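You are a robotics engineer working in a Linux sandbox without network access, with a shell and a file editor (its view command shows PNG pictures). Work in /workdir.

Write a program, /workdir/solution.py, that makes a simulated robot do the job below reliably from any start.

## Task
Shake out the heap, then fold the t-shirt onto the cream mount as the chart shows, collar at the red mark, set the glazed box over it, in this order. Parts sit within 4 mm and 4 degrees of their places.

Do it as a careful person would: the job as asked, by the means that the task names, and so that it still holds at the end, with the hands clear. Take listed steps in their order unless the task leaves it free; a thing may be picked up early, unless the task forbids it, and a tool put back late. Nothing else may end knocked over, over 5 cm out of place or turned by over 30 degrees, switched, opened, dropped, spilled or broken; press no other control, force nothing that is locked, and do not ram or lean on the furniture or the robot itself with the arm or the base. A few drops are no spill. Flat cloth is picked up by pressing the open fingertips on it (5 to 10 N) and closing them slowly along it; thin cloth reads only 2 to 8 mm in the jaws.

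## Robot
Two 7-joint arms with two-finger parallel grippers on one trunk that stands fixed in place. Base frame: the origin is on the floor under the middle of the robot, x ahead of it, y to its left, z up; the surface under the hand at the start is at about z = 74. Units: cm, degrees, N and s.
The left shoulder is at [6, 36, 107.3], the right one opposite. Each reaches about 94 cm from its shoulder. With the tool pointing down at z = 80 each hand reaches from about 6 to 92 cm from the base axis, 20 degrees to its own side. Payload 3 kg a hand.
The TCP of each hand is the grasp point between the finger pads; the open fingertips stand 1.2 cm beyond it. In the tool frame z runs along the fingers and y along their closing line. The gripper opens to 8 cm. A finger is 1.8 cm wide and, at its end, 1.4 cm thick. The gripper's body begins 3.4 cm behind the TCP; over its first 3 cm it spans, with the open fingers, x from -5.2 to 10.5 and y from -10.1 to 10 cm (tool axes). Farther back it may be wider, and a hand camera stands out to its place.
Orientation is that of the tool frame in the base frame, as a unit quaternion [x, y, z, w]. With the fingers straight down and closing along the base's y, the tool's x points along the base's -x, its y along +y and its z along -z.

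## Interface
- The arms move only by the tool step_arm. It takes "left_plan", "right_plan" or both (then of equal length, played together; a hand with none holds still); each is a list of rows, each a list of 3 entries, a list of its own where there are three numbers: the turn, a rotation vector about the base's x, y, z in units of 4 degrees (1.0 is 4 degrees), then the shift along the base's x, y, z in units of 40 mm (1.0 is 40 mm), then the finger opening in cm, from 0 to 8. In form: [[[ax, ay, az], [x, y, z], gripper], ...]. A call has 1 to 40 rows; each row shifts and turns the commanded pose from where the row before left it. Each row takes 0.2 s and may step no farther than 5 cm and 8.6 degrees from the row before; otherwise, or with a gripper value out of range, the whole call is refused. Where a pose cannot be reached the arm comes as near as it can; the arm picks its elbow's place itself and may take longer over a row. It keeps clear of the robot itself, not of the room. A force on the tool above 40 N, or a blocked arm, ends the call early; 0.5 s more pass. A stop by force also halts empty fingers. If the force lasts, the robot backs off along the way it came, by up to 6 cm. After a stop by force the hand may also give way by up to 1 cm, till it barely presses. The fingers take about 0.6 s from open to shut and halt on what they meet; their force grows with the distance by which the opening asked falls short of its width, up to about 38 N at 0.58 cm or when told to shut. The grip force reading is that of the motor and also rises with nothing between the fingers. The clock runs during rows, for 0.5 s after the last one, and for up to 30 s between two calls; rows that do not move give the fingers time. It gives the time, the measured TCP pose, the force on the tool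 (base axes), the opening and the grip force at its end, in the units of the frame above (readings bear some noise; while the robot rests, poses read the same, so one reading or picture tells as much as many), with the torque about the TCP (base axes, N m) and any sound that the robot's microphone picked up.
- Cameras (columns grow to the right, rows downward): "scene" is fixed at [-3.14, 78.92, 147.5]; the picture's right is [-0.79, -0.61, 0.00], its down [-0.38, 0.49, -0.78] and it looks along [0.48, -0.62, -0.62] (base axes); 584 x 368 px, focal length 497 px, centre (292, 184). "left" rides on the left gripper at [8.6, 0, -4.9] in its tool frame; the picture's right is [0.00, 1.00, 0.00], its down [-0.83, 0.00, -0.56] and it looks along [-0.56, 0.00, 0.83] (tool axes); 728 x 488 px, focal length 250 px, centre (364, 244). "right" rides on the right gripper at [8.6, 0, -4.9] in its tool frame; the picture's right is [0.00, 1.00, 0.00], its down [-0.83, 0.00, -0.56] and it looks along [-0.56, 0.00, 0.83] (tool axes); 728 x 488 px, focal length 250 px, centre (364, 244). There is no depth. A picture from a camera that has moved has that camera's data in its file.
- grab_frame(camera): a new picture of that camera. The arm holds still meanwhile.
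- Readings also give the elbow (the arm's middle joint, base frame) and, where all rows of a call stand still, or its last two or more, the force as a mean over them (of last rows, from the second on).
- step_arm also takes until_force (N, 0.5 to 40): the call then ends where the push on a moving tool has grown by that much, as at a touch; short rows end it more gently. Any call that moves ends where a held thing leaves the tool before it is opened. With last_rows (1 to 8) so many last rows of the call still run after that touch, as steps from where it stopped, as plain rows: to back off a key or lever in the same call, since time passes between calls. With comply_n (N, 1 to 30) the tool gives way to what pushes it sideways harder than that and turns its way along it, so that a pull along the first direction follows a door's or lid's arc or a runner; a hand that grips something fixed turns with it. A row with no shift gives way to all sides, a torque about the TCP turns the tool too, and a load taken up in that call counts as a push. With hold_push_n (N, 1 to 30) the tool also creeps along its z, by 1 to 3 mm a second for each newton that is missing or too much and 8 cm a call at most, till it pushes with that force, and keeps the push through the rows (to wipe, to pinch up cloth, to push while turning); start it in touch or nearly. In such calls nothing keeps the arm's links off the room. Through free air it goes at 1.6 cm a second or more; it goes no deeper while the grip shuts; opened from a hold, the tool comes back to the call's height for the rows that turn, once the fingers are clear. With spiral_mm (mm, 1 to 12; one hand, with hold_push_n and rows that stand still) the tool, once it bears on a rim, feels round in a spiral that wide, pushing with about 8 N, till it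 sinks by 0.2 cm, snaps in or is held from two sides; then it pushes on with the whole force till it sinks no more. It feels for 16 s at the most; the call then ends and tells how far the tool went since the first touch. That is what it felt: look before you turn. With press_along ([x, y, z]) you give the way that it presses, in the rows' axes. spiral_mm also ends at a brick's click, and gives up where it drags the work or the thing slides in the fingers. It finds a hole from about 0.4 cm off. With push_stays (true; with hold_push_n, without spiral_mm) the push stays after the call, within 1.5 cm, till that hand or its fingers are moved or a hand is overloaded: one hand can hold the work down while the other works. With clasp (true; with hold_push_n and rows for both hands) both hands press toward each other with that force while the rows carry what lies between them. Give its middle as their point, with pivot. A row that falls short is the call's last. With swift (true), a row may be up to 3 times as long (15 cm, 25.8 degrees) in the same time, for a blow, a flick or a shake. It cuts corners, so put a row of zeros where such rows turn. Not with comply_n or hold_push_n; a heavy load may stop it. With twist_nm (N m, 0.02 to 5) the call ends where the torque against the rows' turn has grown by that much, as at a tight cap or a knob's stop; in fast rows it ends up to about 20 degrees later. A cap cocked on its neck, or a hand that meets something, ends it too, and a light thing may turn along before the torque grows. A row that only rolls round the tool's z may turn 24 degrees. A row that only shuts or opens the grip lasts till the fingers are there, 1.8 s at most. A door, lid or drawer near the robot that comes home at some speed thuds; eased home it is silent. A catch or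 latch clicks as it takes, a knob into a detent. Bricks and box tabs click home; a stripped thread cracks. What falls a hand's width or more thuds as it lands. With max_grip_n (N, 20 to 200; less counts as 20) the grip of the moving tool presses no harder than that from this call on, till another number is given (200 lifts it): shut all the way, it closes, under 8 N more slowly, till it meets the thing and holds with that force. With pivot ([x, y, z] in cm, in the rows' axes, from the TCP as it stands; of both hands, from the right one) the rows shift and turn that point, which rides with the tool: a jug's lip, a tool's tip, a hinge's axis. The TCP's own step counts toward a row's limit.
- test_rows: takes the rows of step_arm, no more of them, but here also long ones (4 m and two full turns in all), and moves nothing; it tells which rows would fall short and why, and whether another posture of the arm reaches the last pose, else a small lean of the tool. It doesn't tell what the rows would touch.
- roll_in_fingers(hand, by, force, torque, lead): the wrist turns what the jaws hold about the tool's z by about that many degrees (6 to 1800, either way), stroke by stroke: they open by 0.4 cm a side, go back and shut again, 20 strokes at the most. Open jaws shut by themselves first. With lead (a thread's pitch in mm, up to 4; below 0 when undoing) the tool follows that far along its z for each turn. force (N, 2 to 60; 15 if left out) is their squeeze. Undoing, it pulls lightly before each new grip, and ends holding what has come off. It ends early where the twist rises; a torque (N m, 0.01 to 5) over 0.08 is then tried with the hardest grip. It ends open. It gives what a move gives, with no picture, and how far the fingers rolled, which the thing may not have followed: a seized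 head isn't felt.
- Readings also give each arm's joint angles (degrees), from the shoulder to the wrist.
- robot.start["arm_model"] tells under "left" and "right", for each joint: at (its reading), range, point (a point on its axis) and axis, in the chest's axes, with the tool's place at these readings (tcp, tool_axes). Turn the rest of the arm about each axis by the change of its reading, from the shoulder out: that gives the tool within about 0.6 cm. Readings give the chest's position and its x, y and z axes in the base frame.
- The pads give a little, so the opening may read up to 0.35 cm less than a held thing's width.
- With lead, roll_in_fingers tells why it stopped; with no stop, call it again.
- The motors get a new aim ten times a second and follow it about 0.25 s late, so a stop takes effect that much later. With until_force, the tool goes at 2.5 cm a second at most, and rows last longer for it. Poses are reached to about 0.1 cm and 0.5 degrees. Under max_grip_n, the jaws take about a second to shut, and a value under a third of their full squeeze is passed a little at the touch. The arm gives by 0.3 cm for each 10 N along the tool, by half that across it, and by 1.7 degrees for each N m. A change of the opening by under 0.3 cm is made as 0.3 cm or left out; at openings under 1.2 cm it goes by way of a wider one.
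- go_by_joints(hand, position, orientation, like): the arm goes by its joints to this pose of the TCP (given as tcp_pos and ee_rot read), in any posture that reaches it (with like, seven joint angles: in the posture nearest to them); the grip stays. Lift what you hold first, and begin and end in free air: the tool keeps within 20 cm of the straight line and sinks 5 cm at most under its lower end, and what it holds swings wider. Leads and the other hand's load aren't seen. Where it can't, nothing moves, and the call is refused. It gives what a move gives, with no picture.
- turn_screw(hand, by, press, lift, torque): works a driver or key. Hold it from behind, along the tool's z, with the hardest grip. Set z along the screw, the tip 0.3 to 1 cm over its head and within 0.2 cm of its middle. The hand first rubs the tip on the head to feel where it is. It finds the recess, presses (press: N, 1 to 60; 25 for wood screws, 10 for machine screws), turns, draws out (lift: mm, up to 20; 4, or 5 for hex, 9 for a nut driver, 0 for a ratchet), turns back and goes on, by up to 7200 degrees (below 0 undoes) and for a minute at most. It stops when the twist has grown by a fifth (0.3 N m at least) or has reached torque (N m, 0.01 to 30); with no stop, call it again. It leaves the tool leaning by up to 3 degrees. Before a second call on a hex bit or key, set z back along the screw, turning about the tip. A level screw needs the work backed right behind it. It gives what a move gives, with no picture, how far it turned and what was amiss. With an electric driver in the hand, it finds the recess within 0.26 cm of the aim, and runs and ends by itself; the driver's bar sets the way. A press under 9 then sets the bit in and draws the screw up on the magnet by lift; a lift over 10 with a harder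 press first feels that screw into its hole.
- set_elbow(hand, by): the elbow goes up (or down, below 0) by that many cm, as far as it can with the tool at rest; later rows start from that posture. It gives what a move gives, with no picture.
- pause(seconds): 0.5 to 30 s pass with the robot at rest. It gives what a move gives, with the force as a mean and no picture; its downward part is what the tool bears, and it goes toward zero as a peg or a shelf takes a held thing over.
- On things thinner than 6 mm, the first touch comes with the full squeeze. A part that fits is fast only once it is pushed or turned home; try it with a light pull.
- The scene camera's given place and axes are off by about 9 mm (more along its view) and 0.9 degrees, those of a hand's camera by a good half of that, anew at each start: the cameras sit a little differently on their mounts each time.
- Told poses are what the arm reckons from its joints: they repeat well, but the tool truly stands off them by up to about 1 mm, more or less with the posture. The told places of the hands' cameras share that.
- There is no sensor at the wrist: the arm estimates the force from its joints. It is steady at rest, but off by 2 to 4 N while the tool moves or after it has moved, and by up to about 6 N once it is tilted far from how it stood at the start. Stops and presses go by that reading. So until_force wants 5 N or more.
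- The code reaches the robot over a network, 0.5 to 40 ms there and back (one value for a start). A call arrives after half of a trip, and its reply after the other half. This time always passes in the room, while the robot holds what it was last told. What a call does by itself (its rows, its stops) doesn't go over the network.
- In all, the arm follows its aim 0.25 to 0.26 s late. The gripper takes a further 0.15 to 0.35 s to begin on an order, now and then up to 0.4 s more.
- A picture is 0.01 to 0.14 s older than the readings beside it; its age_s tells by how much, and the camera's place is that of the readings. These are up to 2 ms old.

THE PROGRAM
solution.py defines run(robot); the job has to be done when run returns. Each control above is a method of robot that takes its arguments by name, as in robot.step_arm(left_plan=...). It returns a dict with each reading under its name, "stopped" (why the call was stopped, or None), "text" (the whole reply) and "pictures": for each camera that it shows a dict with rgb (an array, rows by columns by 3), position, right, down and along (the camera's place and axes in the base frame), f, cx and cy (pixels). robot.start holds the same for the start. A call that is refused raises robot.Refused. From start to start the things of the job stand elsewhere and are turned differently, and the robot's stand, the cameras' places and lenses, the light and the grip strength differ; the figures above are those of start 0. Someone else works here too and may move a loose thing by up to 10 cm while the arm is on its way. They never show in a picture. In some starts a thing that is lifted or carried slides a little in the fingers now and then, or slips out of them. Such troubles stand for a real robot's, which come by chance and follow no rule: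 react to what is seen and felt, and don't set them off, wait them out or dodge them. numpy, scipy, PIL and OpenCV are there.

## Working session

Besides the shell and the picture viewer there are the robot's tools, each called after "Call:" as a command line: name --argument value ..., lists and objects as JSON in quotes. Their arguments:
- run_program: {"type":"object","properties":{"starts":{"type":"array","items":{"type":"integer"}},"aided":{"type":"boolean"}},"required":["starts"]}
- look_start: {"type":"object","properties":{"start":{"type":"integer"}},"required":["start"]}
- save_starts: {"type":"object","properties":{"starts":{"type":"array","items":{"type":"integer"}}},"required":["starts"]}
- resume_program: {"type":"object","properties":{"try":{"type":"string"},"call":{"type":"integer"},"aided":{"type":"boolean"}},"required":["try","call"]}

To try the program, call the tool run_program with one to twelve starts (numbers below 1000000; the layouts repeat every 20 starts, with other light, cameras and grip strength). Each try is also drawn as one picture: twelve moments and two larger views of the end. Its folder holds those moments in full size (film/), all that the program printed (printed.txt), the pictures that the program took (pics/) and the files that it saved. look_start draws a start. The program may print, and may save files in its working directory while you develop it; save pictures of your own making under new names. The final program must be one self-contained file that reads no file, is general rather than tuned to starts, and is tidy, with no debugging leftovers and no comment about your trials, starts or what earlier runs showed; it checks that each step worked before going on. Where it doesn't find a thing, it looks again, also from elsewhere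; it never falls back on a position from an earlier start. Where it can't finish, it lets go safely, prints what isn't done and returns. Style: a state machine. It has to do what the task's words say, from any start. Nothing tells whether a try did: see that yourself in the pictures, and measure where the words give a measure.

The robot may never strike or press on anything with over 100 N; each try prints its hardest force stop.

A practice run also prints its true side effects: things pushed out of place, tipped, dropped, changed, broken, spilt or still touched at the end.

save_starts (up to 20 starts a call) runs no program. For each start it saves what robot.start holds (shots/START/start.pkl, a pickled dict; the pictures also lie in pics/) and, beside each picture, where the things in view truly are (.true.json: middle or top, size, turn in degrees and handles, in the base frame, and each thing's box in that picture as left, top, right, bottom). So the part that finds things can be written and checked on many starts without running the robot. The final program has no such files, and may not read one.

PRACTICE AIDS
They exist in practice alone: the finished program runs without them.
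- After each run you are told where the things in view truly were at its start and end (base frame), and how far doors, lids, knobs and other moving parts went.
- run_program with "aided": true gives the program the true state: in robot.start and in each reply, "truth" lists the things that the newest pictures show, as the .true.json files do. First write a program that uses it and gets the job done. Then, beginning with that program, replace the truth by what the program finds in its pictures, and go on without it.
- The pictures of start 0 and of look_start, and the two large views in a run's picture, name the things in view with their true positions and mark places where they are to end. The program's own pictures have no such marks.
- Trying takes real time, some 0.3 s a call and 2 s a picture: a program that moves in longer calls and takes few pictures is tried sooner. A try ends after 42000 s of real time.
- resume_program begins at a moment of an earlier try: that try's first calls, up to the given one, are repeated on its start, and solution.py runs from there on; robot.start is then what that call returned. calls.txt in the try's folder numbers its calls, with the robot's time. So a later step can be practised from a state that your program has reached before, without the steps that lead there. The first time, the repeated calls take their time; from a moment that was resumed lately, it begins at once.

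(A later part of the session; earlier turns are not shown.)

```bash
cd /workdir; cat src/c_cloth.py
```

```text
# ---------------------------------------------------------------- the shirt in pictures

SHIRT_HALF_WIDTH = 12.3
SHIRT_LENGTH = 34.1
SHIRT_TOP = ((0, 33.1), (4.2, SHIRT_LENGTH), (SHIRT_HALF_WIDTH, 30.1))  # neck, collar and shoulder: across from the middle, up from the hem
FOLDED_SIZE = (18.0, 15.0)


def cloth_masks(view, z):
    """The shirt, the star on its front and the bare wood, on the fine grid, and the cells that the picture covers."""
    colours, inside = view.sample(at(FINE.points, z))
    red, green, blue = np.moveaxis(np.log(colours), -1, 0)
    yellow = 2 * green - red - blue
    wood = inside & (red - blue > 0.3) & (yellow < 0.33)
    cloth = inside & (yellow > np.median(yellow[wood]) + 0.22) & (red - blue > 0.7)
    cloth = cv2.morphologyEx(cloth.astype(np.uint8), cv2.MORPH_OPEN, np.ones((3, 3), np.uint8))
    beside = cv2.morphologyEx(cloth, cv2.MORPH_CLOSE, np.ones((31, 31), np.uint8)) > 0
    star = inside & beside & (blue - red > 0.28) & (colours[..., 2] > 45)
    return cv2.morphologyEx(cloth | star, cv2.MORPH_CLOSE, np.ones((3, 3), np.uint8)) > 0, star, wood, inside


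class Shape:
    """The shirt as it is seen from above, in front of a given x."""

    def __init__(self, view, z, far):
        cloth, star, _, inside = cloth_masks(view, z)
        self.z, self.mask = z, binary_fill_holes(largest(cloth & (FINE.points[..., 0] < far)))
        self.area, self.star = (self.mask.sum() * FINE.cell ** 2, (star & self.mask).sum() * FINE.cell ** 2)
        self.whole = self.area > 60 and inside[binary_dilation(self.mask, iterations=3)].all()
        if self.area > 0:
            self.points, self.outline = FINE.points[self.mask], FINE.outline(self.mask)
            self.centre = self.points.mean(axis=0)

    def corner(self, direction, near=None, radius=4.0):
        """The outline's farthest point in a direction, and the way in which the cloth points there."""
        points = self.outline if near is None else self.outline[norm(self.outline - near) < radius]
        if not len(points):
            raise Trouble("a corner of the shirt is not where it was laid")
        reach = points @ heading(direction)
        tip = points[reach.argmax()]
        tip = points[(reach > reach.max() - 0.25) & (norm(points - tip) < 2)].mean(axis=0)
        return tip, angle_of(tip - self.points[norm(self.points - tip) < 5].mean(axis=0))

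    def matches(self, view, point):
        """Whether a close view shows the cloth round a point as this shape has it."""
        cloth, _, wood, _ = cloth_masks(view, self.z)
        near = (cloth | wood) & (norm(FINE.points - point) < 5)
        return (cloth != self.mask)[near].sum() <= 0.2 * near.sum()

    def hem(self):
        """The corners and the outward direction of a near edge that is straight, as long as the hem and has square sides."""
        ring = self.outline
        bends = cv2.approxPolyDP(ring.astype(np.float32), 0.45, True)[:, 0]
        bends = [int(norm(ring - bend).argmin()) for bend in bends]
        best_error, best = 1.0, None
        for first, last in permutations(bends, 2):
            a, b = ring[first], ring[last]
            width = norm(b - a)
            if abs(width - 2 * SHIRT_HALF_WIDTH) > 3.2:
                continue
            frame = Rect((a + b) / 2, angle_of(b - a), (width, 0), TABLE)
            local = frame.local(np.roll(ring, -first, axis=0))
            inward = np.sign(frame.local(self.centre)[1])
            if abs(wrap(frame.yaw + 90 * inward)) > 50:
                continue
            edge, rest = np.split(local * [1, inward], [(last - first) % len(ring)])
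            sides = [part[:np.argmax(norm(part - part[0]) > 5.5) + 1] for part in (rest, rest[::-1])]
            slants = [angle_of((side[-1] - side[len(side) // 4]) * [sign, 1]) - 90 for side, sign in zip(sides, (1, -1))]
            error = max(np.abs(edge[:, 1]).max() / 1.6, np.abs(slants).max() / 30, abs(sum(slants)) / 42)
            error += abs(width - 2 * SHIRT_HALF_WIDTH) / 12
            if error < best_error:
                best_error, best = error, (a, b, frame.yaw - 90 * inward)
        if not best:
            return None
        a, b, outward = best
        diagonals = [outward + wrap(angle_of(p - q) - outward) / 2 for p, q in ((a, b), (b, a))]
        return [self.corner(d, p)[0] for p, d in zip((a, b), diagonals)], outward

    def distance(self, points):
        """How far points lie outside the outline; below zero inside."""
        if not hasattr(self, "field"):
            self.field = FINE.cell * (distance_transform_edt(~self.mask) - distance_transform_edt(self.mask))
        return map_coordinates(self.field, ((points - FINE.origin) / FINE.cell).T, order=1, mode="nearest")

    def extent(self, frame, axis, low, high):
        """The least and the greatest place of the cloth along one of the frame's axes, within a band of the other."""
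        local = frame.local(self.points)
        band = local[(local[:, 1 - axis] >= low) & (local[:, 1 - axis] <= high), axis]
        return (band.min(), band.max()) if len(band) else (np.nan, np.nan)


def fit_shirt(shape, folds, front):
    """Fits the outline of a shirt whose collar is toward the robot, without its sleeves; folds are side: distance.

    Returns its frame (origin at the middle of the hem, first axis toward the collar), by how much
    it falls short in length, and the misfit of the top, of the sides and of the hem.
    """
    halves = {side: folds.get(side, SHIRT_HALF_WIDTH) for side in (1, -1)}
    across = np.arange(1.0 - min(halves[-1], 11), min(halves[1], 11) - 0.9, 0.5)
    top = np.column_stack([np.interp(np.abs(across), *zip(*SHIRT_TOP)), across])
    hem = np.column_stack([np.zeros_like(across), across])
    sides = np.array([(v, side * half) for side, half in halves.items() for v in np.arange(4, 28 if side in folds else 15, 0.5)])
    weights = np.where(np.abs(sides[:, 1]) < SHIRT_HALF_WIDTH, 0.4, 1.0)

    def parts(p):
        frame = Rect(p[:2], p[2], (0, 0), TABLE)
        points = frame.world(top - [p[3], 0])
        points[:, 0] = np.maximum(points[:, 0], front - 1)  # what hangs over the table's edge looks shorter
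        on_top = shape.distance(points)
        on_top = np.where(points[:, 0] > front - 1, on_top, np.maximum(on_top, 0))
        return on_top, shape.distance(frame.world(sides)), shape.distance(frame.world(hem))

    def errors(p):
        on_top, on_sides, on_hem = parts(p)
        return np.concatenate([0.6 * on_top, weights * on_sides, 0.6 * on_hem, [0.1 * p[3]]])

    p = [*(shape.centre + [17, (halves[1] - halves[-1]) * 0.65]), 180.0, 0.0]
    for scale in (2.0, 0.5):
        p = least_squares(errors, p, loss="soft_l1", f_scale=scale, x_scale=[1, 1, 4, 1]).x
    return Rect(p[:2], p[2], (0, 0), TABLE), p[3], [np.percentile(np.abs(part), 85) for part in parts(p)]


def fit_packet(shape, yaw):
    """The rectangle that a folded shirt fills, and whether it is neat: of the chart's size, square and face up."""
    rect = Rect(shape.centre, yaw, (0, 0), shape.z)
    for _ in range(3):
        half = np.ptp(rect.local(shape.points), axis=0) / 2
        along, across = np.linspace(-0.7, 0.6, 14) * half[0], np.linspace(-0.7, 0.7, 14) * half[1]
        sides = np.array([shape.extent(rect, 1, v - 0.3, v + 0.3) for v in along])
        ends = np.array([shape.extent(rect, 0, u - 0.3, u + 0.3) for u in across])
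        low = np.array([np.nanmedian(ends[:, 0]), np.nanmedian(sides[:, 0])])
        high = np.array([np.nanpercentile(ends[:, 1], 75), np.nanmedian(sides[:, 1])])
        slope = theilslopes(np.nan_to_num(sides.mean(axis=1)), along)[0]
        rect = Rect(rect.world((low + high) / 2), rect.yaw + math.degrees(slope), tuple(high - low), shape.z)
    sticking_out = (np.abs(rect.local(shape.outline)) - np.array(rect.size) / 2).max()
    return rect, (np.abs(np.subtract(rect.size, FOLDED_SIZE)).max() < 2.2 and sticking_out < 1.4
                  and shape.area > 0.88 * np.prod(rect.size) and shape.star > 5)
```

```bash
cd /workdir; cat src/d_move.py src/e_job.py
```

```text
# ---------------------------------------------------------------- motion

def pose(xy, z, yaw, pitch=0.0, roll=0.0):
    return np.array([xy[0], xy[1], z, yaw, pitch, roll], float)


def moved(start, x=0.0, y=0.0, z=0.0):
    return start + [x, y, z, 0, 0, 0]


def camera_over(xy, z, yaw=0.0, pitch=22.0):
    """The pose that puts a hand's camera at this place, with the fingers out of its view of what is below."""
    return pose(xy, z, yaw, pitch) - np.append(tool(yaw, pitch).apply([8.6, 0, -4.9]), [0, 0, 0])


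def wrist(hand, where):
    """Where the wrist is, from the shoulder, when the hand has this pose."""
    return where[:3] - tool(*where[3:]).apply([0, 0, 20.7]) - SHOULDER[hand]


def within_reach(hand, wish):
    """The pose, drawn in where the arm would be stretched, or put forward where it would be cramped."""
    out = wrist(hand, wish)
    if norm(out) < 36:
        return moved(wish, x=math.sqrt(36 ** 2 - norm(out[1:]) ** 2) - out[0])
    return moved(wish, *(out[:2] * min(0.0, math.sqrt(76 ** 2 - out[2] ** 2) / norm(out[:2]) - 1)))


class Arms:
    """Queues rows for both hands and plays them. A pose is x, y, z, yaw, pitch and roll."""

    def __init__(self, robot):
        self.robot, self.reading = robot, robot.start
        self.sent_gap = {hand: min(8.0, self.read(hand, "finger_gap")) for hand in HANDS}
        self.forget()

    def read(self, hand, name):
        return self.reading[f"{hand}_{name}"]

    def measured(self, hand):
        yaw, roll, pitch = (Rot.from_quat(self.read(hand, "ee_rot")) * tool().inv()).as_euler("ZXY", degrees=True)
        return np.array([*self.read(hand, "tcp_pos"), wrap(yaw, near=-60 * SIDE[hand]), pitch, roll])

    def elbow_out(self, hand):
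        """How far the elbow stands outward of the upright plane through shoulder and wrist."""
        across = heading(angle_of(wrist(hand, self.measured(hand))) + 90 * SIDE[hand])
        return (self.read(hand, "elbow") - SHOULDER[hand])[:2] @ across

    def forget(self):
        """Drops the queued rows and goes on from where the hands are."""
        self.pose, self.gap = {hand: self.measured(hand) for hand in HANDS}, dict(self.sent_gap)
        self.rows, self.used = [(self.pose, self.gap)], set()

    def row(self, poses, gap=None):
        self.pose = {**self.pose, **poses}
        self.gap = {hand: float(gap) if gap is not None and hand in poses else self.gap[hand] for hand in HANDS}
        self.rows.append((self.pose, self.gap))
        self.used |= set(poses)
        return self

    def line(self, poses, gap=None, step=7.0, turn=16.0):
        starts = self.pose
        changes = {hand: poses[hand] - starts[hand] for hand in poses}
        rows = max(math.ceil(max(norm(c[:3]) / step, norm(c[3:]) / turn, 0.5)) for c in changes.values())
        for share in np.arange(1, rows + 1) / rows:
            self.row({hand: starts[hand] + share * changes[hand] for hand in poses}, gap)
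        return self

    def shift(self, hands, gap=None, step=7.0, **by):
        return self.line({hand: moved(self.pose[hand], **by) for hand in hands}, gap, step)

    def still(self, hands, gap=None, rows=1):
        for _ in range(rows):
            self.row({hand: self.pose[hand] for hand in hands}, gap)
        return self

    def plans(self, rows):
        """The steps from each of these rows to the next, in the units of step_arm."""
        def step(old, new):
            turn = (tool(*new[3:]) * tool(*old[3:]).inv()).as_rotvec(degrees=True)
            return (turn / 4).tolist(), ((new[:3] - old[:3]) / 4).tolist()

        return {f"{hand}_plan": [[*step(old[hand], new[hand]), gap[hand]] for (old, _), (new, gap) in zip(rows, rows[1:])]
                for hand in self.used}

    def reachable(self):
        """Whether the queued rows could be run; they are dropped."""
        picks = np.linspace(0, len(self.rows) - 1, min(len(self.rows), 41)).round().astype(int)
        plans = self.plans([self.rows[pick] for pick in picks])
        self.forget()
        return "fall short" not in self.robot.test_rows(**plans)["text"]

    def play(self, **options):
        """Runs the queued rows; raises Trouble where they are stopped or the hands don't arrive."""
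        goals = {hand: self.pose[hand] for hand in self.used}
        self.send(**options)
        if self.missed(goals):
            self.line(goals, step=3.0, turn=6.0).send()
            if self.missed(goals):
                raise Trouble("a hand did not reach its place")

    def play_or_back_out(self, hand):
        """Runs the queued rows of a hand that holds the box; where they fail, takes it back the way it came."""
        way = [poses[hand] for poses, _ in self.rows]
        try:
            self.play()
        except Trouble:
            if self.read(hand, "finger_gap") > BOX_WALL / 2:
                for where in way[int(norm(way - self.pose[hand]).argmin())::-1]:
                    self.row({hand: where})
                self.send()
            raise

    def missed(self, goals):
        return any(norm((self.pose[h] - goal)[:3]) > 1.2 or norm((self.pose[h] - goal)[3:]) > 5 for h, goal in goals.items())

    def send(self, **options):
        """Runs the queued rows; raises Trouble where they are stopped."""
        self.sent_gap = self.gap
        for plans in [self.plans(self.rows[first:first + 41]) for first in range(0, len(self.rows) - 1, 40)]:
            swift = any(norm(turn) > 2.14 or norm(shift) > 1.24 for plan in plans.values() for turn, shift, _ in plan)
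            self.call(self.robot.step_arm, **plans, **options, **({"swift": True} if swift else {}))

    def take_posture(self, hand, like):
        """Brings the arm's joints near to these angles, with the hand where it is or close by."""
        for offset in ((0, 0, 0), (0, 3 * SIDE[hand], 4), (-3, 0, 7)):
            where = moved(self.pose[hand], *offset)
            with suppress(Trouble):
                return self.call(self.robot.go_by_joints, hand=hand, position=where[:3].tolist(),
                                 orientation=tool(*where[3:]).as_quat().tolist(), like=like)

    def call(self, control, **arguments):
        try:
            self.reading = control(**arguments)
        except self.robot.Refused as refusal:
            raise Trouble(str(refusal)) from refusal
        finally:
            self.forget()
        if self.reading["stopped"]:
            raise Trouble(self.reading["stopped"])


@dataclass
class Bite:
    """A pinch of cloth: one finger presses on the spot, and the other starts outward of it."""
    spot: np.ndarray
    outward: float
    yaw: float  # of the two ways round for the hand, the one nearer to this is taken
    lean: float = 0.0
    opening: float = 4.0
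    layers: int = 2
    tilt: float = 1.4
    floor: float = TABLE

    def pose(self, lift=0.0):
        """The open hand just above the cloth, tilted so that the outer finger reaches the lowest layer."""
        yaw = wrap(self.outward - 90, 180, self.yaw)
        roll = -self.tilt * (heading(self.outward) @ heading(yaw + 90))
        xy = self.spot + self.opening / 2 * heading(self.outward)
        return pose(xy, self.floor + 1.7 + 0.15 * self.layers + lift, yaw, self.lean, roll)


# ---------------------------------------------------------------- the job

ELBOW_UP = [-7, -12, 0, 125, 0, 67, -7]  # joint angles, alike for both arms
ELBOW_OUT = [-50, 35, 72, 136, -50, 44, 59]
CARRY_PITCH = 10.0  # leaning the hand keeps the elbow from folding to its limit
GRIPPER_BODY = [(x, y, -3.4) for x, half in ((-5.2, 10), (3.5, 10), (10.5, 5)) for y in np.linspace(-half, half, 21)]
SHUT_DRAG = 1.65  # shutting fingers draw the whole shirt along by this much
LENGTHWISE = 0  # the shirt was laid by its hem, with its collar toward the robot
CROSSWISE = 180  # it was laid by two tips, with its lowest corner toward the robot
MOST_PINCHES = 26
MOST_FAILURES = 6  # of one state in a row
MOST_VISITS = {"park_box": 12, "set_box": 5, "reset_box": 3}


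def grip_height(pitch):
    """How far above the rim the TCP stays, so that the inner finger clears the glass."""
    return 0.15 + 0.8 * math.sin(math.radians(pitch))


class Job:
    """Each state is a method that does one step, checks it and returns the next state."""

    def __init__(self, robot):
        self.robot, self.arms = robot, Arms(robot)
        self.fix, self.gains = {hand: np.zeros(6) for hand in HANDS}, {hand: 1.0 for hand in HANDS}
        self.tail = None  # the direction in which the shirt's lowest corner came to lie
        self.middle = 0.0  # the y of the work place
        self.pinches = self.spreads = self.hem_tries = self.nudges = 0
        self.failed = Counter()  # by state, since it last worked

    # ---- looking

    def view(self, hand):
        return View(self.robot.grab_frame(camera=hand)["pictures"][hand], self.fix[hand], self.gains[hand])

    def travel(self, poses, gap=None):
        """Queues a way to these poses that stays above what stands on the table."""
        arms, safe = self.arms, TABLE + 13
        low = [hand for hand in poses if arms.pose[hand][2] < safe - 1]
        if low:
            arms.line({hand: within_reach(hand, moved(arms.pose[hand], z=safe - arms.pose[hand][2])) for hand in low}, step=4.5)
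        arms.line({hand: within_reach(hand, moved(p, z=max(0.0, safe - p[2]))) for hand, p in poses.items()}, gap)
        if any(p[2] < safe for p in poses.values()):
            arms.line(poses, step=4.5)
        return arms

    def untwist(self):
        """Takes an arm that has wound itself up back to its plain posture, high above the table."""
        arms, high = self.arms, {hand: pose((54, 42 * side), TABLE + 37, 0) for hand, side in SIDE.items()}

        def wound():
            return [hand for hand in HANDS if np.abs(arms.read(hand, "joint angles")[2:5:2]).max() > 45 or arms.elbow_out(hand) < -4]

        if wound():
            self.travel(high).send()
        for hand in wound():
            arms.take_posture(hand, ELBOW_UP)

    def spread_elbows(self):
        """Brings both hands over the work place with the elbows swung outward, so that they can work close together."""
        self.travel(self.pair_at(self.front + 27, TABLE + 14, 32)).play()
        for hand in HANDS:
            if abs(self.arms.elbow_out(hand) - 17) > 3:
                self.arms.take_posture(hand, ELBOW_OUT)

    def look(self, hand, where, gap=8, **others):
        self.travel({hand: within_reach(hand, where), **others}, gap).still([hand]).send()
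        return self.view(hand)

    def look_at(self, hand, xy, height, **others):
        """A picture from above a place; one that is far off is seen aslant."""
        ahead = max(0.0, xy[0] - 56)
        return self.look(hand, camera_over((xy[0] - ahead, xy[1]), TABLE + height, pitch=22 - ahead / 2), **others)

    def find(self, hand, finder, near, height, name, **others):
        """Looks for a rectangle from above a place, then from round about it; returns it and the view."""
        for offset in ((0, 0), (4, 12), (4, -12), (-8, 0)):
            view = self.look_at(hand, np.add(near, offset), height, **others)
            rect = finder(view)
            if rect:
                return rect, view
        raise Trouble(f"the {name} is not to be seen")

    def calibrate(self, hand, finder, near, name):
        """Learns how the hand's camera sits from four views of a rectangle; returns that and the views."""
        rect, first = self.find(hand, finder, near, 44, name)
        aside = 2.0 * self.failed["survey"]
        views = [first] + [self.look(hand, camera_over(rect.centre + offset - aside, rect.z + height + aside, -SIDE[hand] * yaw))
                           for yaw, height, offset in ((170, 31, (2, -6)), (85, 25, (5, 0)), (0, 31, (-3, 7)))]
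        found = next(filter(None, (fit_camera(views, rect, finder, along) for along in (0, 1.3, -1.3))), None)
        if not found:
            raise Trouble(f"the {hand} camera's views do not agree")
        self.fix[hand], rect = found
        self.gains[hand] = self.gains[hand] * colour_gains(views, rect)
        return rect, [View(view.picture, self.fix[hand], self.gains[hand]) for view in views]

    def survey(self):
        starts = {"left": (45, 55), "right": (45, -8)}
        self.travel({hand: camera_over(xy, TABLE + 44) for hand, xy in starts.items()}, gap=8).play()
        mount, _ = self.calibrate("left", find_mount, starts["left"], "mount")
        self.mount = replace(mount, yaw=wrap(mount.yaw, 180))
        self.box, views = self.calibrate("right", find_box, starts["right"], "box")
        self.front, self.right, self.back = table_edges(views)
        if not (self.front < self.mount.centre[0] - 8 and self.back > self.front + 55 and self.right < self.box.centre[1] - 6):
            raise Trouble("the table's edges are not to be seen")
        self.middle = max(self.right + 22.5, 0.0)
        self.bay = np.array([self.front + 30, self.right + 12])
        self.shirt_y = self.mount.centre[1] - 33
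        return self.park_box
```

```bash
cd /workdir; cat src/f_shirt.py
```

```text
    # ---- handling cloth

    def rest(self, hand):
        return {hand: pose((self.front + 22, self.middle + 44 * SIDE[hand]), TABLE + 30, 0)}

    def see_shirt(self, height=0.4):
        """The shirt's outline from above where it was left, else from other places along the table."""
        for y in (self.shirt_y, self.middle + 30, self.middle, self.mount.centre[1]):
            hand = "left" if y > self.middle + 12 else "right"
            view = self.look(hand, camera_over((self.front + 15, y), TABLE + 38), **self.rest(OTHER[hand]))
            shape = Shape(view, TABLE + height, self.far + 2)
            if shape.whole:
                self.shirt_y = y
                return shape
        raise Trouble("the shirt is not to be seen")

    def overreach(self, *poses):
        """By how much a hand in these poses would reach into the chart or the parked box."""
        x, y, z = np.vstack([where[:3] + tool(*where[3:]).apply(GRIPPER_BODY) for where in poses]).T
        limit = self.far + 0.36 * (z - TABLE)
        at_box = (z < self.box.z + 0.6) & (y < self.box.centre[1] + BOX_SIZE[0] / 2 + 2)
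        limit = np.where(at_box, np.minimum(limit, self.box.centre[0] - BOX_SIZE[1] / 2), limit)
        return np.where(y < self.mount.centre[1] - 4, x + 1.0 - limit, -100.0).max()

    def drawn_in(self, bite):
        """The bite, moved toward the robot where the hand would otherwise reach too far."""
        return replace(bite, spot=bite.spot - [max(0.0, self.overreach(bite.pose(lift=-0.6))), 0])

    def approach(self, bites):
        """Queues the way to above the bites; two hands come in from their own sides."""
        arms, hovers = self.arms, {hand: bite.pose(lift=6) for hand, bite in bites.items()}
        opening = max(bite.opening for bite in bites.values())
        if len(bites) == 1:
            (hand, hover), = hovers.items()
            return self.travel({hand: moved(hover, z=6), **self.rest(OTHER[hand])}, opening).line(hovers)
        apart = max(0.0, 13 - (hovers["left"] - hovers["right"])[1] / 2)
        arms.line({hand: within_reach(hand, moved(p, y=apart * SIDE[hand], z=2)) for hand, p in hovers.items()}, opening, 4.9, 8.5)
        return arms.line(hovers, step=4, turn=8)

    def choose(self, options, then=None):
        """The first set of bites that the hands can reach, together with the move that is to follow."""
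        options = [bites for bites in options if self.overreach(*(bite.pose(lift=-0.6) for bite in bites.values())) < 0.1]
        self.untwist()
        if any(len(bites) == 2 for bites in options):
            self.spread_elbows()
        for bites in options:
            self.approach(bites).line({hand: bite.pose(lift=-0.6) for hand, bite in bites.items()})
            if then:
                then()
            if self.arms.reachable():
                return bites
        raise Trouble("the hands can't get at the cloth")

    def pinch(self, bites, shape=None):
        """Presses the fingers on the cloth and shuts them slowly; with a shape, first checks that it still lies so."""
        arms, hands = self.arms, list(bites)
        self.pinches += 1
        self.approach(bites)
        if shape:
            arms.still(hands).play()
            if not all(shape.matches(self.view(hand), bite.spot) for hand, bite in bites.items()):
                raise Trouble("the shirt is no longer where it was seen")
        arms.line({hand: bite.pose(lift=1.5) for hand, bite in bites.items()}, step=3.5)
        arms.line({hand: bite.pose() for hand, bite in bites.items()}).play()
        arms.still(hands, rows=3)
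        for gap in np.linspace(arms.gap[hands[0]], 0, 7)[1:]:
            arms.still(hands, gap)
        try:
            arms.still(hands).send(hold_push_n=7)
        except Trouble:  # a stop by force halts the fingers
            arms.shift(hands, z=0.2).still(hands, gap=0).send()
        self.check_hold(hands)

    def check_hold(self, hands):
        if any(self.arms.read(hand, "finger_gap") < 0.08 for hand in hands):
            raise Trouble("the cloth is not between the fingers")

    def leave(self, hands, wipe=(0, 0), opening=2.6):
        """Queues rows that open the fingers a little, wipe the pinched edge flat, and take the hands up and apart."""
        arms, apart = self.arms, 9 * (len(hands) - 1)
        arms.still(hands, gap=opening).shift(hands, step=1.3, x=wipe[0], y=wipe[1]).shift(hands, step=1.5, z=3)
        return arms.line({hand: within_reach(hand, moved(arms.pose[hand], y=apart * SIDE[hand], z=8)) for hand in hands}, step=4.9)

    def let_go(self, hands, wipe=(0, 0), opening=2.6):
        self.check_hold(hands)
        self.leave(hands, wipe, opening).send()

    def press_slide(self, hand, start, xy, yaw):
        """Presses the open fingertips on folded cloth and slides it under them."""
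        arms = self.arms
        self.untwist()
        self.travel({hand: moved(start, z=3), **self.rest(OTHER[hand])}, gap=8).line({hand: start}, step=1.2).play()
        arms.still([hand], rows=4).line({hand: pose(xy, arms.pose[hand][2], yaw)}, step=0.4, turn=2)
        arms.still([hand], rows=2).send(hold_push_n=8)
        arms.shift([hand], step=2, z=4).play()

    def shake(self, hands):
        self.arms.still(hands)
        for way in (5, -10, 10, -5):
            self.arms.row({hand: moved(self.arms.pose[hand], z=way) for hand in hands})
        self.arms.still(hands).play()
        self.check_hold(hands)

    def loose_bites(self, hand, tip, pointing):
        """Ways to pinch up a tip of the cloth, with what each costs in straying from the best one."""
        spot = tip - 3.2 * heading(pointing)
        spot[0] = max(spot[0], self.front + 2)
        for yaw in (0, 45, 90, 135):
            outward = wrap(90 - yaw * SIDE[hand], 180, pointing)
            bite = self.drawn_in(Bite(spot, outward, -yaw * SIDE[hand], opening=4.5, floor=self.floor_at(spot)))
            yield abs(outward - pointing) + 0.4 * yaw + 20 * norm(bite.spot - spot), bite

    def pair_at(self, x, z, span, yaw=0.0, lean=0.0):
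        """Both hands side by side over the middle of the work place; lean takes the wrists away from the robot."""
        pitch, roll = lean * heading(yaw)
        return {hand: pose((x, self.middle + side * span / 2), z, -side * yaw, pitch, -side * roll) for hand, side in SIDE.items()}

    def farthest_pair(self, limit, *rest):
        """The pair of poses at this x, or as far out as the chart and the box allow."""
        return self.pair_at(limit - max(0.0, self.overreach(*self.pair_at(limit, *rest).values())), *rest)

    def hang_pair(self, x, z, stretch, yaw, lean):
        """Queues the way up to where the cloth hangs between the hands; returns the distance between them."""
        arms = self.arms
        span = norm((arms.pose["left"] - arms.pose["right"])[:2]) + stretch
        arms.shift(HANDS, step=3.5, x=max(0.0, 31 - min(p[0] for p in arms.pose.values())), z=6)
        arms.line(self.pair_at(x, z, span, yaw, lean))
        return span

    # ---- spreading the shirt

    def sort_out(self):
        """Looks at the shirt and picks the move that brings it nearer to lying flat and face down."""
        self.shape = shape = self.see_shirt(1.5 if self.tail is None else 0.6)
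        self.folds, self.nudges = {}, 0
        if self.tail is None:
            return self.shake_out
        if self.tail == LENGTHWISE:
            if self.lies_flat(shape):
                return self.turn_over if shape.star > 2 else self.fold_sides
            self.tips = [shape.corner(250), shape.corner(110)]
        else:
            self.hem = self.tail == CROSSWISE and shape.hem()
            if self.hem and self.hem_tries < 2:
                return self.lay_by_hem
            tip = shape.corner(self.tail)
            other = shape.outline[norm(shape.outline - tip[0]).argmax()]
            self.tips = sorted([tip, shape.corner(angle_of(other - tip[0]), other)], key=lambda corner: corner[0][1])
        return self.spread if self.spreads < 3 and norm(self.tips[0][0] - self.tips[1][0]) > 28 else self.shake_out

    def lies_flat(self, shape):
        self.frame, short, misfit = fit_shirt(shape, {}, self.front)
        sleeves = shape.extent(self.frame, 1, 17, 34)
        return (max(misfit) < 1.5 and abs(short) < 2.5 and abs(self.frame.yaw - 180) < 12
                and min(-sleeves[0], sleeves[1]) > SHIRT_HALF_WIDTH + 1.4)

    def shake_out(self):
        """Lifts the shirt by a tip, shakes it and trails it along the table, so that its lowest corner comes out."""
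        arms, shape = self.arms, self.shape
        ways = [self.tail] if self.tail else (90, 135, 180, 225, 270)
        tip, pointing = max((shape.corner(way) for way in ways), key=lambda corner: norm(corner[0] - shape.centre))
        hand = "left" if tip[1] > self.middle else "right"
        options = sorted(self.loose_bites(hand, tip, pointing), key=lambda option: option[0])
        self.pinch(self.choose({hand: bite} for _, bite in options))
        side, x = SIDE[hand], self.front + 17
        self.spreads, self.hem_tries, self.tail = 0, 0, 90 * side
        arms.line({hand: moved(arms.pose[hand], x=0.3 * (x - arms.pose[hand][0]), z=12)}, step=4)
        arms.line({hand: pose((x, self.middle + 22 * side), TABLE + 45, -60 * side, 15)})
        self.shake([hand])
        self.shirt_y = self.middle
        arms.shift([hand], z=-4).line({hand: pose((x, self.middle - 18 * side), TABLE + 2.5, -90 * side)}, step=5.5).play()
        self.let_go([hand])
        return self.sort_out

    def spread(self):
        """Hangs the shirt from its last lowest corner and the one farthest from that; in the end these are the sleeves."""
        arms, (right, left) = self.arms, self.tips
        options = sorted(product(self.loose_bites("left", *left), self.loose_bites("right", *right)), key=lambda o: o[0][0] + o[1][0])
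        self.spreads += 1

        def hang():
            return self.hang_pair(self.front + 16, TABLE + 37, 1.2, 0, 10)

        self.pinch(self.choose(({"left": a, "right": b} for (_, a), (_, b) in options), hang))
        self.hem_tries, self.tail, span = 0, CROSSWISE, hang()
        self.shake(HANDS)
        self.shirt_y = self.middle
        arms.line(self.pair_at(self.front + 2, TABLE + 28, span, lean=25)).still(HANDS)
        arms.line(self.farthest_pair(self.front + 28.5, TABLE + 2.5, span, 0, 5), step=4.5).play()
        self.let_go(HANDS)
        return self.sort_out

    def hem_bites(self, depth):
        corners, outward = self.hem
        corners = sorted(corners, key=lambda tip: -tip[1])
        for hand, tip, other in zip(HANDS, corners, corners[::-1]):
            along = wrap(angle_of(tip - other), near=outward)
            spot = tip - depth * heading(outward) - 1.5 * heading(along)
            spot[0] = max(spot[0], self.front + 1.3)
            yield hand, Bite(spot, outward, -90 * SIDE[hand], opening=depth + 1.2)

    def lay_by_hem(self):
        """Hangs the shirt from its hem, shakes it and lays it away from the robot."""
        arms, yaw = self.arms, 90
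        self.hem_tries += 1

        def hang():
            return self.hang_pair(self.front + 13, TABLE + 39, 0.7, yaw, 15)

        def lay(span):
            end = self.farthest_pair(self.front + 32, TABLE + 2.3, span, yaw, -18)
            start = max(19.5, end["left"][0] - self.RUN)
            arms.line(self.pair_at(start, TABLE + 36, span, yaw, 25), step=4).still(HANDS)
            arms.line(self.pair_at(start + self.SLANT, TABLE + 25, span, yaw, 22), step=4)
            return arms.line(end, step=4)

        self.pinch(self.choose((dict(self.hem_bites(depth)) for depth in (2.5, 4)), lambda: lay(hang())))
        self.spreads, self.tail, span = 0, LENGTHWISE, hang()
        self.shake(HANDS)
        lay(span).play()
        self.let_go(HANDS)
        return self.sort_out

    def side_bites(self, side):
        """Ways to take one side of the flat shirt: one hand at the sleeve's tip, the other at the hem's corner."""
        shape, frame = self.shape, self.frame
        outward, own = frame.yaw + 90 * side, "right" if side > 0 else "left"

        def spot(v, depth):
            return frame.world((v, shape.extent(frame, 1, v - 1, v + 1)[side > 0] - side * depth))

        tip = shape.corner(outward, frame.world((24, side * 18)), 9)[0]
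        sleeve = Bite(spot(np.clip(frame.local(tip)[0], 22.5, 26), 2.8), outward, 0, opening=3.6)
        for hand, lean in product((own, OTHER[own]), (10, 17, 3)):
            yield {hand: sleeve, OTHER[hand]: self.drawn_in(Bite(spot(2.0, 2.3), outward, 0, lean, 3.6))}

    def turn_side(self, side, aside):
        """Queues the way of the pinched side: up till the shirt hangs, and down toward the other side."""
        arms, hangs, ends = self.arms, {}, {}
        hem = self.front + 32 - max(0.0, self.overreach(pose((self.front + 30, self.middle), TABLE + 2, 0, 10)))
        for hand, start in arms.pose.items():
            v, u = self.frame.local(start) * [1, side] - [0, 1.8]
            hangs[hand] = pose((hem - v, self.middle - side * aside), TABLE + 21 + u, 0, np.interp(hem - v, [30, 36, 45], [12, 0, 8]))
            ends[hand] = pose((hem - v, self.middle + side * (22 - aside + u)), TABLE + 2.1, 0, min(start[4], 10))
        return arms.shift(HANDS, step=3.5, z=5).line(hangs, step=5.5).still(HANDS).line(ends, step=4)

    def turn_over(self):
        """The shirt lies face up: lifts it by its left side and lays it down toward the right."""
        wipe = (0, -2.5)
        self.pinch(self.choose(self.side_bites(-1), lambda: self.turn_side(-1, 18) and self.leave(HANDS, wipe)), self.shape)
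        self.turn_side(-1, 18).play()
        self.let_go(HANDS, wipe)
        return self.sort_out

    # ---- folding

    def fold_over(self, crease, inward, landing, lean=0.0):
        """Queues arcs that carry the pinched cloth over a crease to its mirror image, ending at the landing height."""
        starts = self.arms.pose
        radii = {hand: (crease - start[:2]) @ heading(inward) for hand, start in starts.items()}
        rows = max(8, math.ceil(1.1 * max(radii.values())))
        for share in np.arange(1, rows + 1) / rows:
            cos, sin = heading(180 * share)
            self.arms.row({hand: starts[hand] + [*(radius * max(2 * share, 1 - cos) * heading(inward)),
                                                 0.8 * radius * sin + (landing - starts[hand][2]) * min(1, 3 * share),
                                                 0, 0, SIDE[hand] * lean * max(0.0, 2 * share - 1)]
                           for hand, radius in radii.items()})
        return self.arms

    def fold_sides(self):
        """Folds one side in with its sleeve, the better spread one first."""
        self.shape = shape = self.see_shirt()
        self.frame, self.short, misfit = frame, _, _ = fit_shirt(shape, self.folds, self.front)
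        reach = dict(zip((-1, 1), np.abs(shape.extent(frame, 1, 0, SHIRT_LENGTH))))
        if max(misfit) > 2.2 or abs(self.short) > 3 + 2 * self.nudges or any(reach[side] > half + 2.2 for side, half in self.folds.items()):
            return self.sort_out
        if len(self.folds) == 2:
            return self.slide_strip if self.overhang() > 0.3 and self.nudges < 3 else self.fold_top
        side = -next(iter(self.folds)) if self.folds else max(reach, key=reach.get)
        outward, half = heading(frame.yaw + 90 * side), FOLDED_SIZE[1] / 2
        if self.folds:  # takes the shirt back to the middle of the work place
            pull = np.clip((self.middle - frame.world((17, 0))[1]) * outward[1] - 1, 0, 6)
        else:  # draws a tucked sleeve out from under the other side
            pull = 6.0 * (reach[-side] < 17)

        def fold():
            self.arms.shift(HANDS, step=1.5, x=pull * outward[0], y=pull * outward[1], z=0.1 * pull)
            crease = frame.world((0, side * (half + SHUT_DRAG + pull)))
            return self.fold_over(crease, angle_of(-outward), TABLE + 2.1 + 0.3 * len(self.folds))

        self.pinch(self.choose(self.side_bites(side), lambda: fold() and self.leave(HANDS, -3 * outward)), shape)
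        self.folds[side] = half
        fold().play()
        self.let_go(HANDS, -3 * outward)
        return self.fold_sides

    def top_bites(self, lean):
        """A bite at each upper corner of the strip, where all its layers end together."""
        shape, frame, depth = self.shape, self.frame, 2.8 + 0.6 * min(2, self.failed["fold_top"])
        low, high = shape.extent(frame, 1, 27 - self.short, 30 - self.short)
        for hand, across in zip(HANDS, (low + 1, high - 1)):
            v = shape.extent(frame, 0, across - 0.4, across + 0.4)[1] - depth
            yield hand, Bite(frame.world((v, across)), frame.yaw, -90 * SIDE[hand], -lean, depth + 1.2, layers=4, tilt=self.TILT)

    def overhang(self):
        """By how much the outer fingers would stand beyond the table's edge, where they can't lift the cloth."""
        return self.front + 0.9 - min(bite.spot[0] - bite.opening for _, bite in self.top_bites(0))

    def slide_strip(self):
        """Slides the strip away from the table's edge."""
        spot, yaw = self.frame.world((14, 0)), self.frame.yaw - 180
        self.nudges += 1
        self.press_slide("left" if spot[1] > self.middle else "right", pose(spot, TABLE + 2.1, yaw),
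                         spot + (self.overhang() + 0.4) * heading(yaw), yaw)
        return self.fold_sides

    def fold_top(self):
        """Turns the upper half over onto the lower one. To stay clear of the chart, the strip is first drawn
        back, and the hands lean as they land."""
        arms, frame, landing, lean = self.arms, self.frame, TABLE + 3.3, 18
        inward = -heading(frame.yaw)
        crease, wipe = frame.world((SHIRT_LENGTH - self.short - self.TOP + 2.0, 0)), 3 * inward

        def fold():
            ends = [p + [*(2 * ((crease - p[:2]) @ inward) * inward + wipe), landing - p[2], 0, 0, lean * SIDE[hand]]
                    for hand, p in arms.pose.items()]
            back = -inward * max(1.5, self.overreach(*ends))
            arms.shift(HANDS, step=1.3, x=back[0], y=back[1], z=0.4)
            return self.fold_over(crease + back, frame.yaw + 180, landing, lean)

        options = (dict(self.top_bites(apart)) for apart in (2, 5, 8, 12))
        self.pinch(self.choose(options, lambda: fold() and self.leave(HANDS, wipe)), self.shape)
        fold().play()
        self.let_go(HANDS, wipe, opening=2.0)
        return self.carry_shirt

    def see_mount(self):
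        mount, view = self.find("left", find_mount, self.mount.centre, 31, "mount", **self.rest("right"))
        self.mount = replace(mount, yaw=wrap(mount.yaw, 180))
        return view

    def floor_at(self, spot):
        return MOUNT_TOP if (np.abs(self.mount.local(spot)) < np.array(MOUNT_SIZE) / 2 + 4).all() else TABLE

    def carry_shirt(self):
        """Draws the folded shirt by its side along the table and up onto the mount; lifted, it would fall open."""
        arms, shape = self.arms, self.see_shirt(1.2)
        packet, neat = fit_packet(shape, 0)
        if not neat:
            return self.sort_out
        self.see_mount()
        held = np.array([1.2, packet.size[1] / 2 - 3])
        spot, goal = packet.world(held), self.mount.world(held + [0.7, 1.2])
        bite = Bite(spot, packet.yaw + 90, 0, opening=4.6, layers=7, tilt=4.9, floor=self.floor_at(spot))
        self.pinch(self.choose([{"left": bite}]), shape)
        for before, height, step in ((40, 3.6, 2.0), (24, 4.4, 2.5), (12, 5.1, 1.5), (-0.6, 4.7, 1.5), (0, 3.5, 0.7)):
            if before <= 0 or goal[1] - before > spot[1] + 6:
                arms.line({"left": pose(goal - (0, before), TABLE + height, self.mount.yaw)}, step=step)
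        self.shirt_y, self.nudges = (spot[1] + goal[1]) / 2, 0
        arms.play()
        self.shirt_y = self.mount.centre[1]
        self.let_go(["left"], opening=5)
        return self.centre_shirt

    def centre_shirt(self):
        """Checks the folded shirt on the mount, and slides it till it lies square in the middle."""
        shape = Shape(self.see_mount(), MOUNT_TOP + 1.2, self.mount.centre[0] + 15)
        if not shape.whole or shape.centre[1] < self.mount.centre[1] - 6:
            return self.carry_shirt
        packet, neat = fit_packet(shape, self.mount.yaw)
        goal = self.mount.world((0.3, 0))
        off, askew = norm(packet.centre - goal), abs(packet.yaw - self.mount.yaw)
        slack = 1 + self.nudges // 3
        if neat and self.nudges and off < 0.3 * slack and askew < 2 * slack:
            return self.fetch_box
        if self.nudges >= (7 if neat else 2):
            return self.sort_out
        self.nudges += 1
        self.press_slide("left", pose(packet.centre, MOUNT_TOP + 2.4, packet.yaw), goal, self.mount.yaw)
        return self.centre_shirt
```

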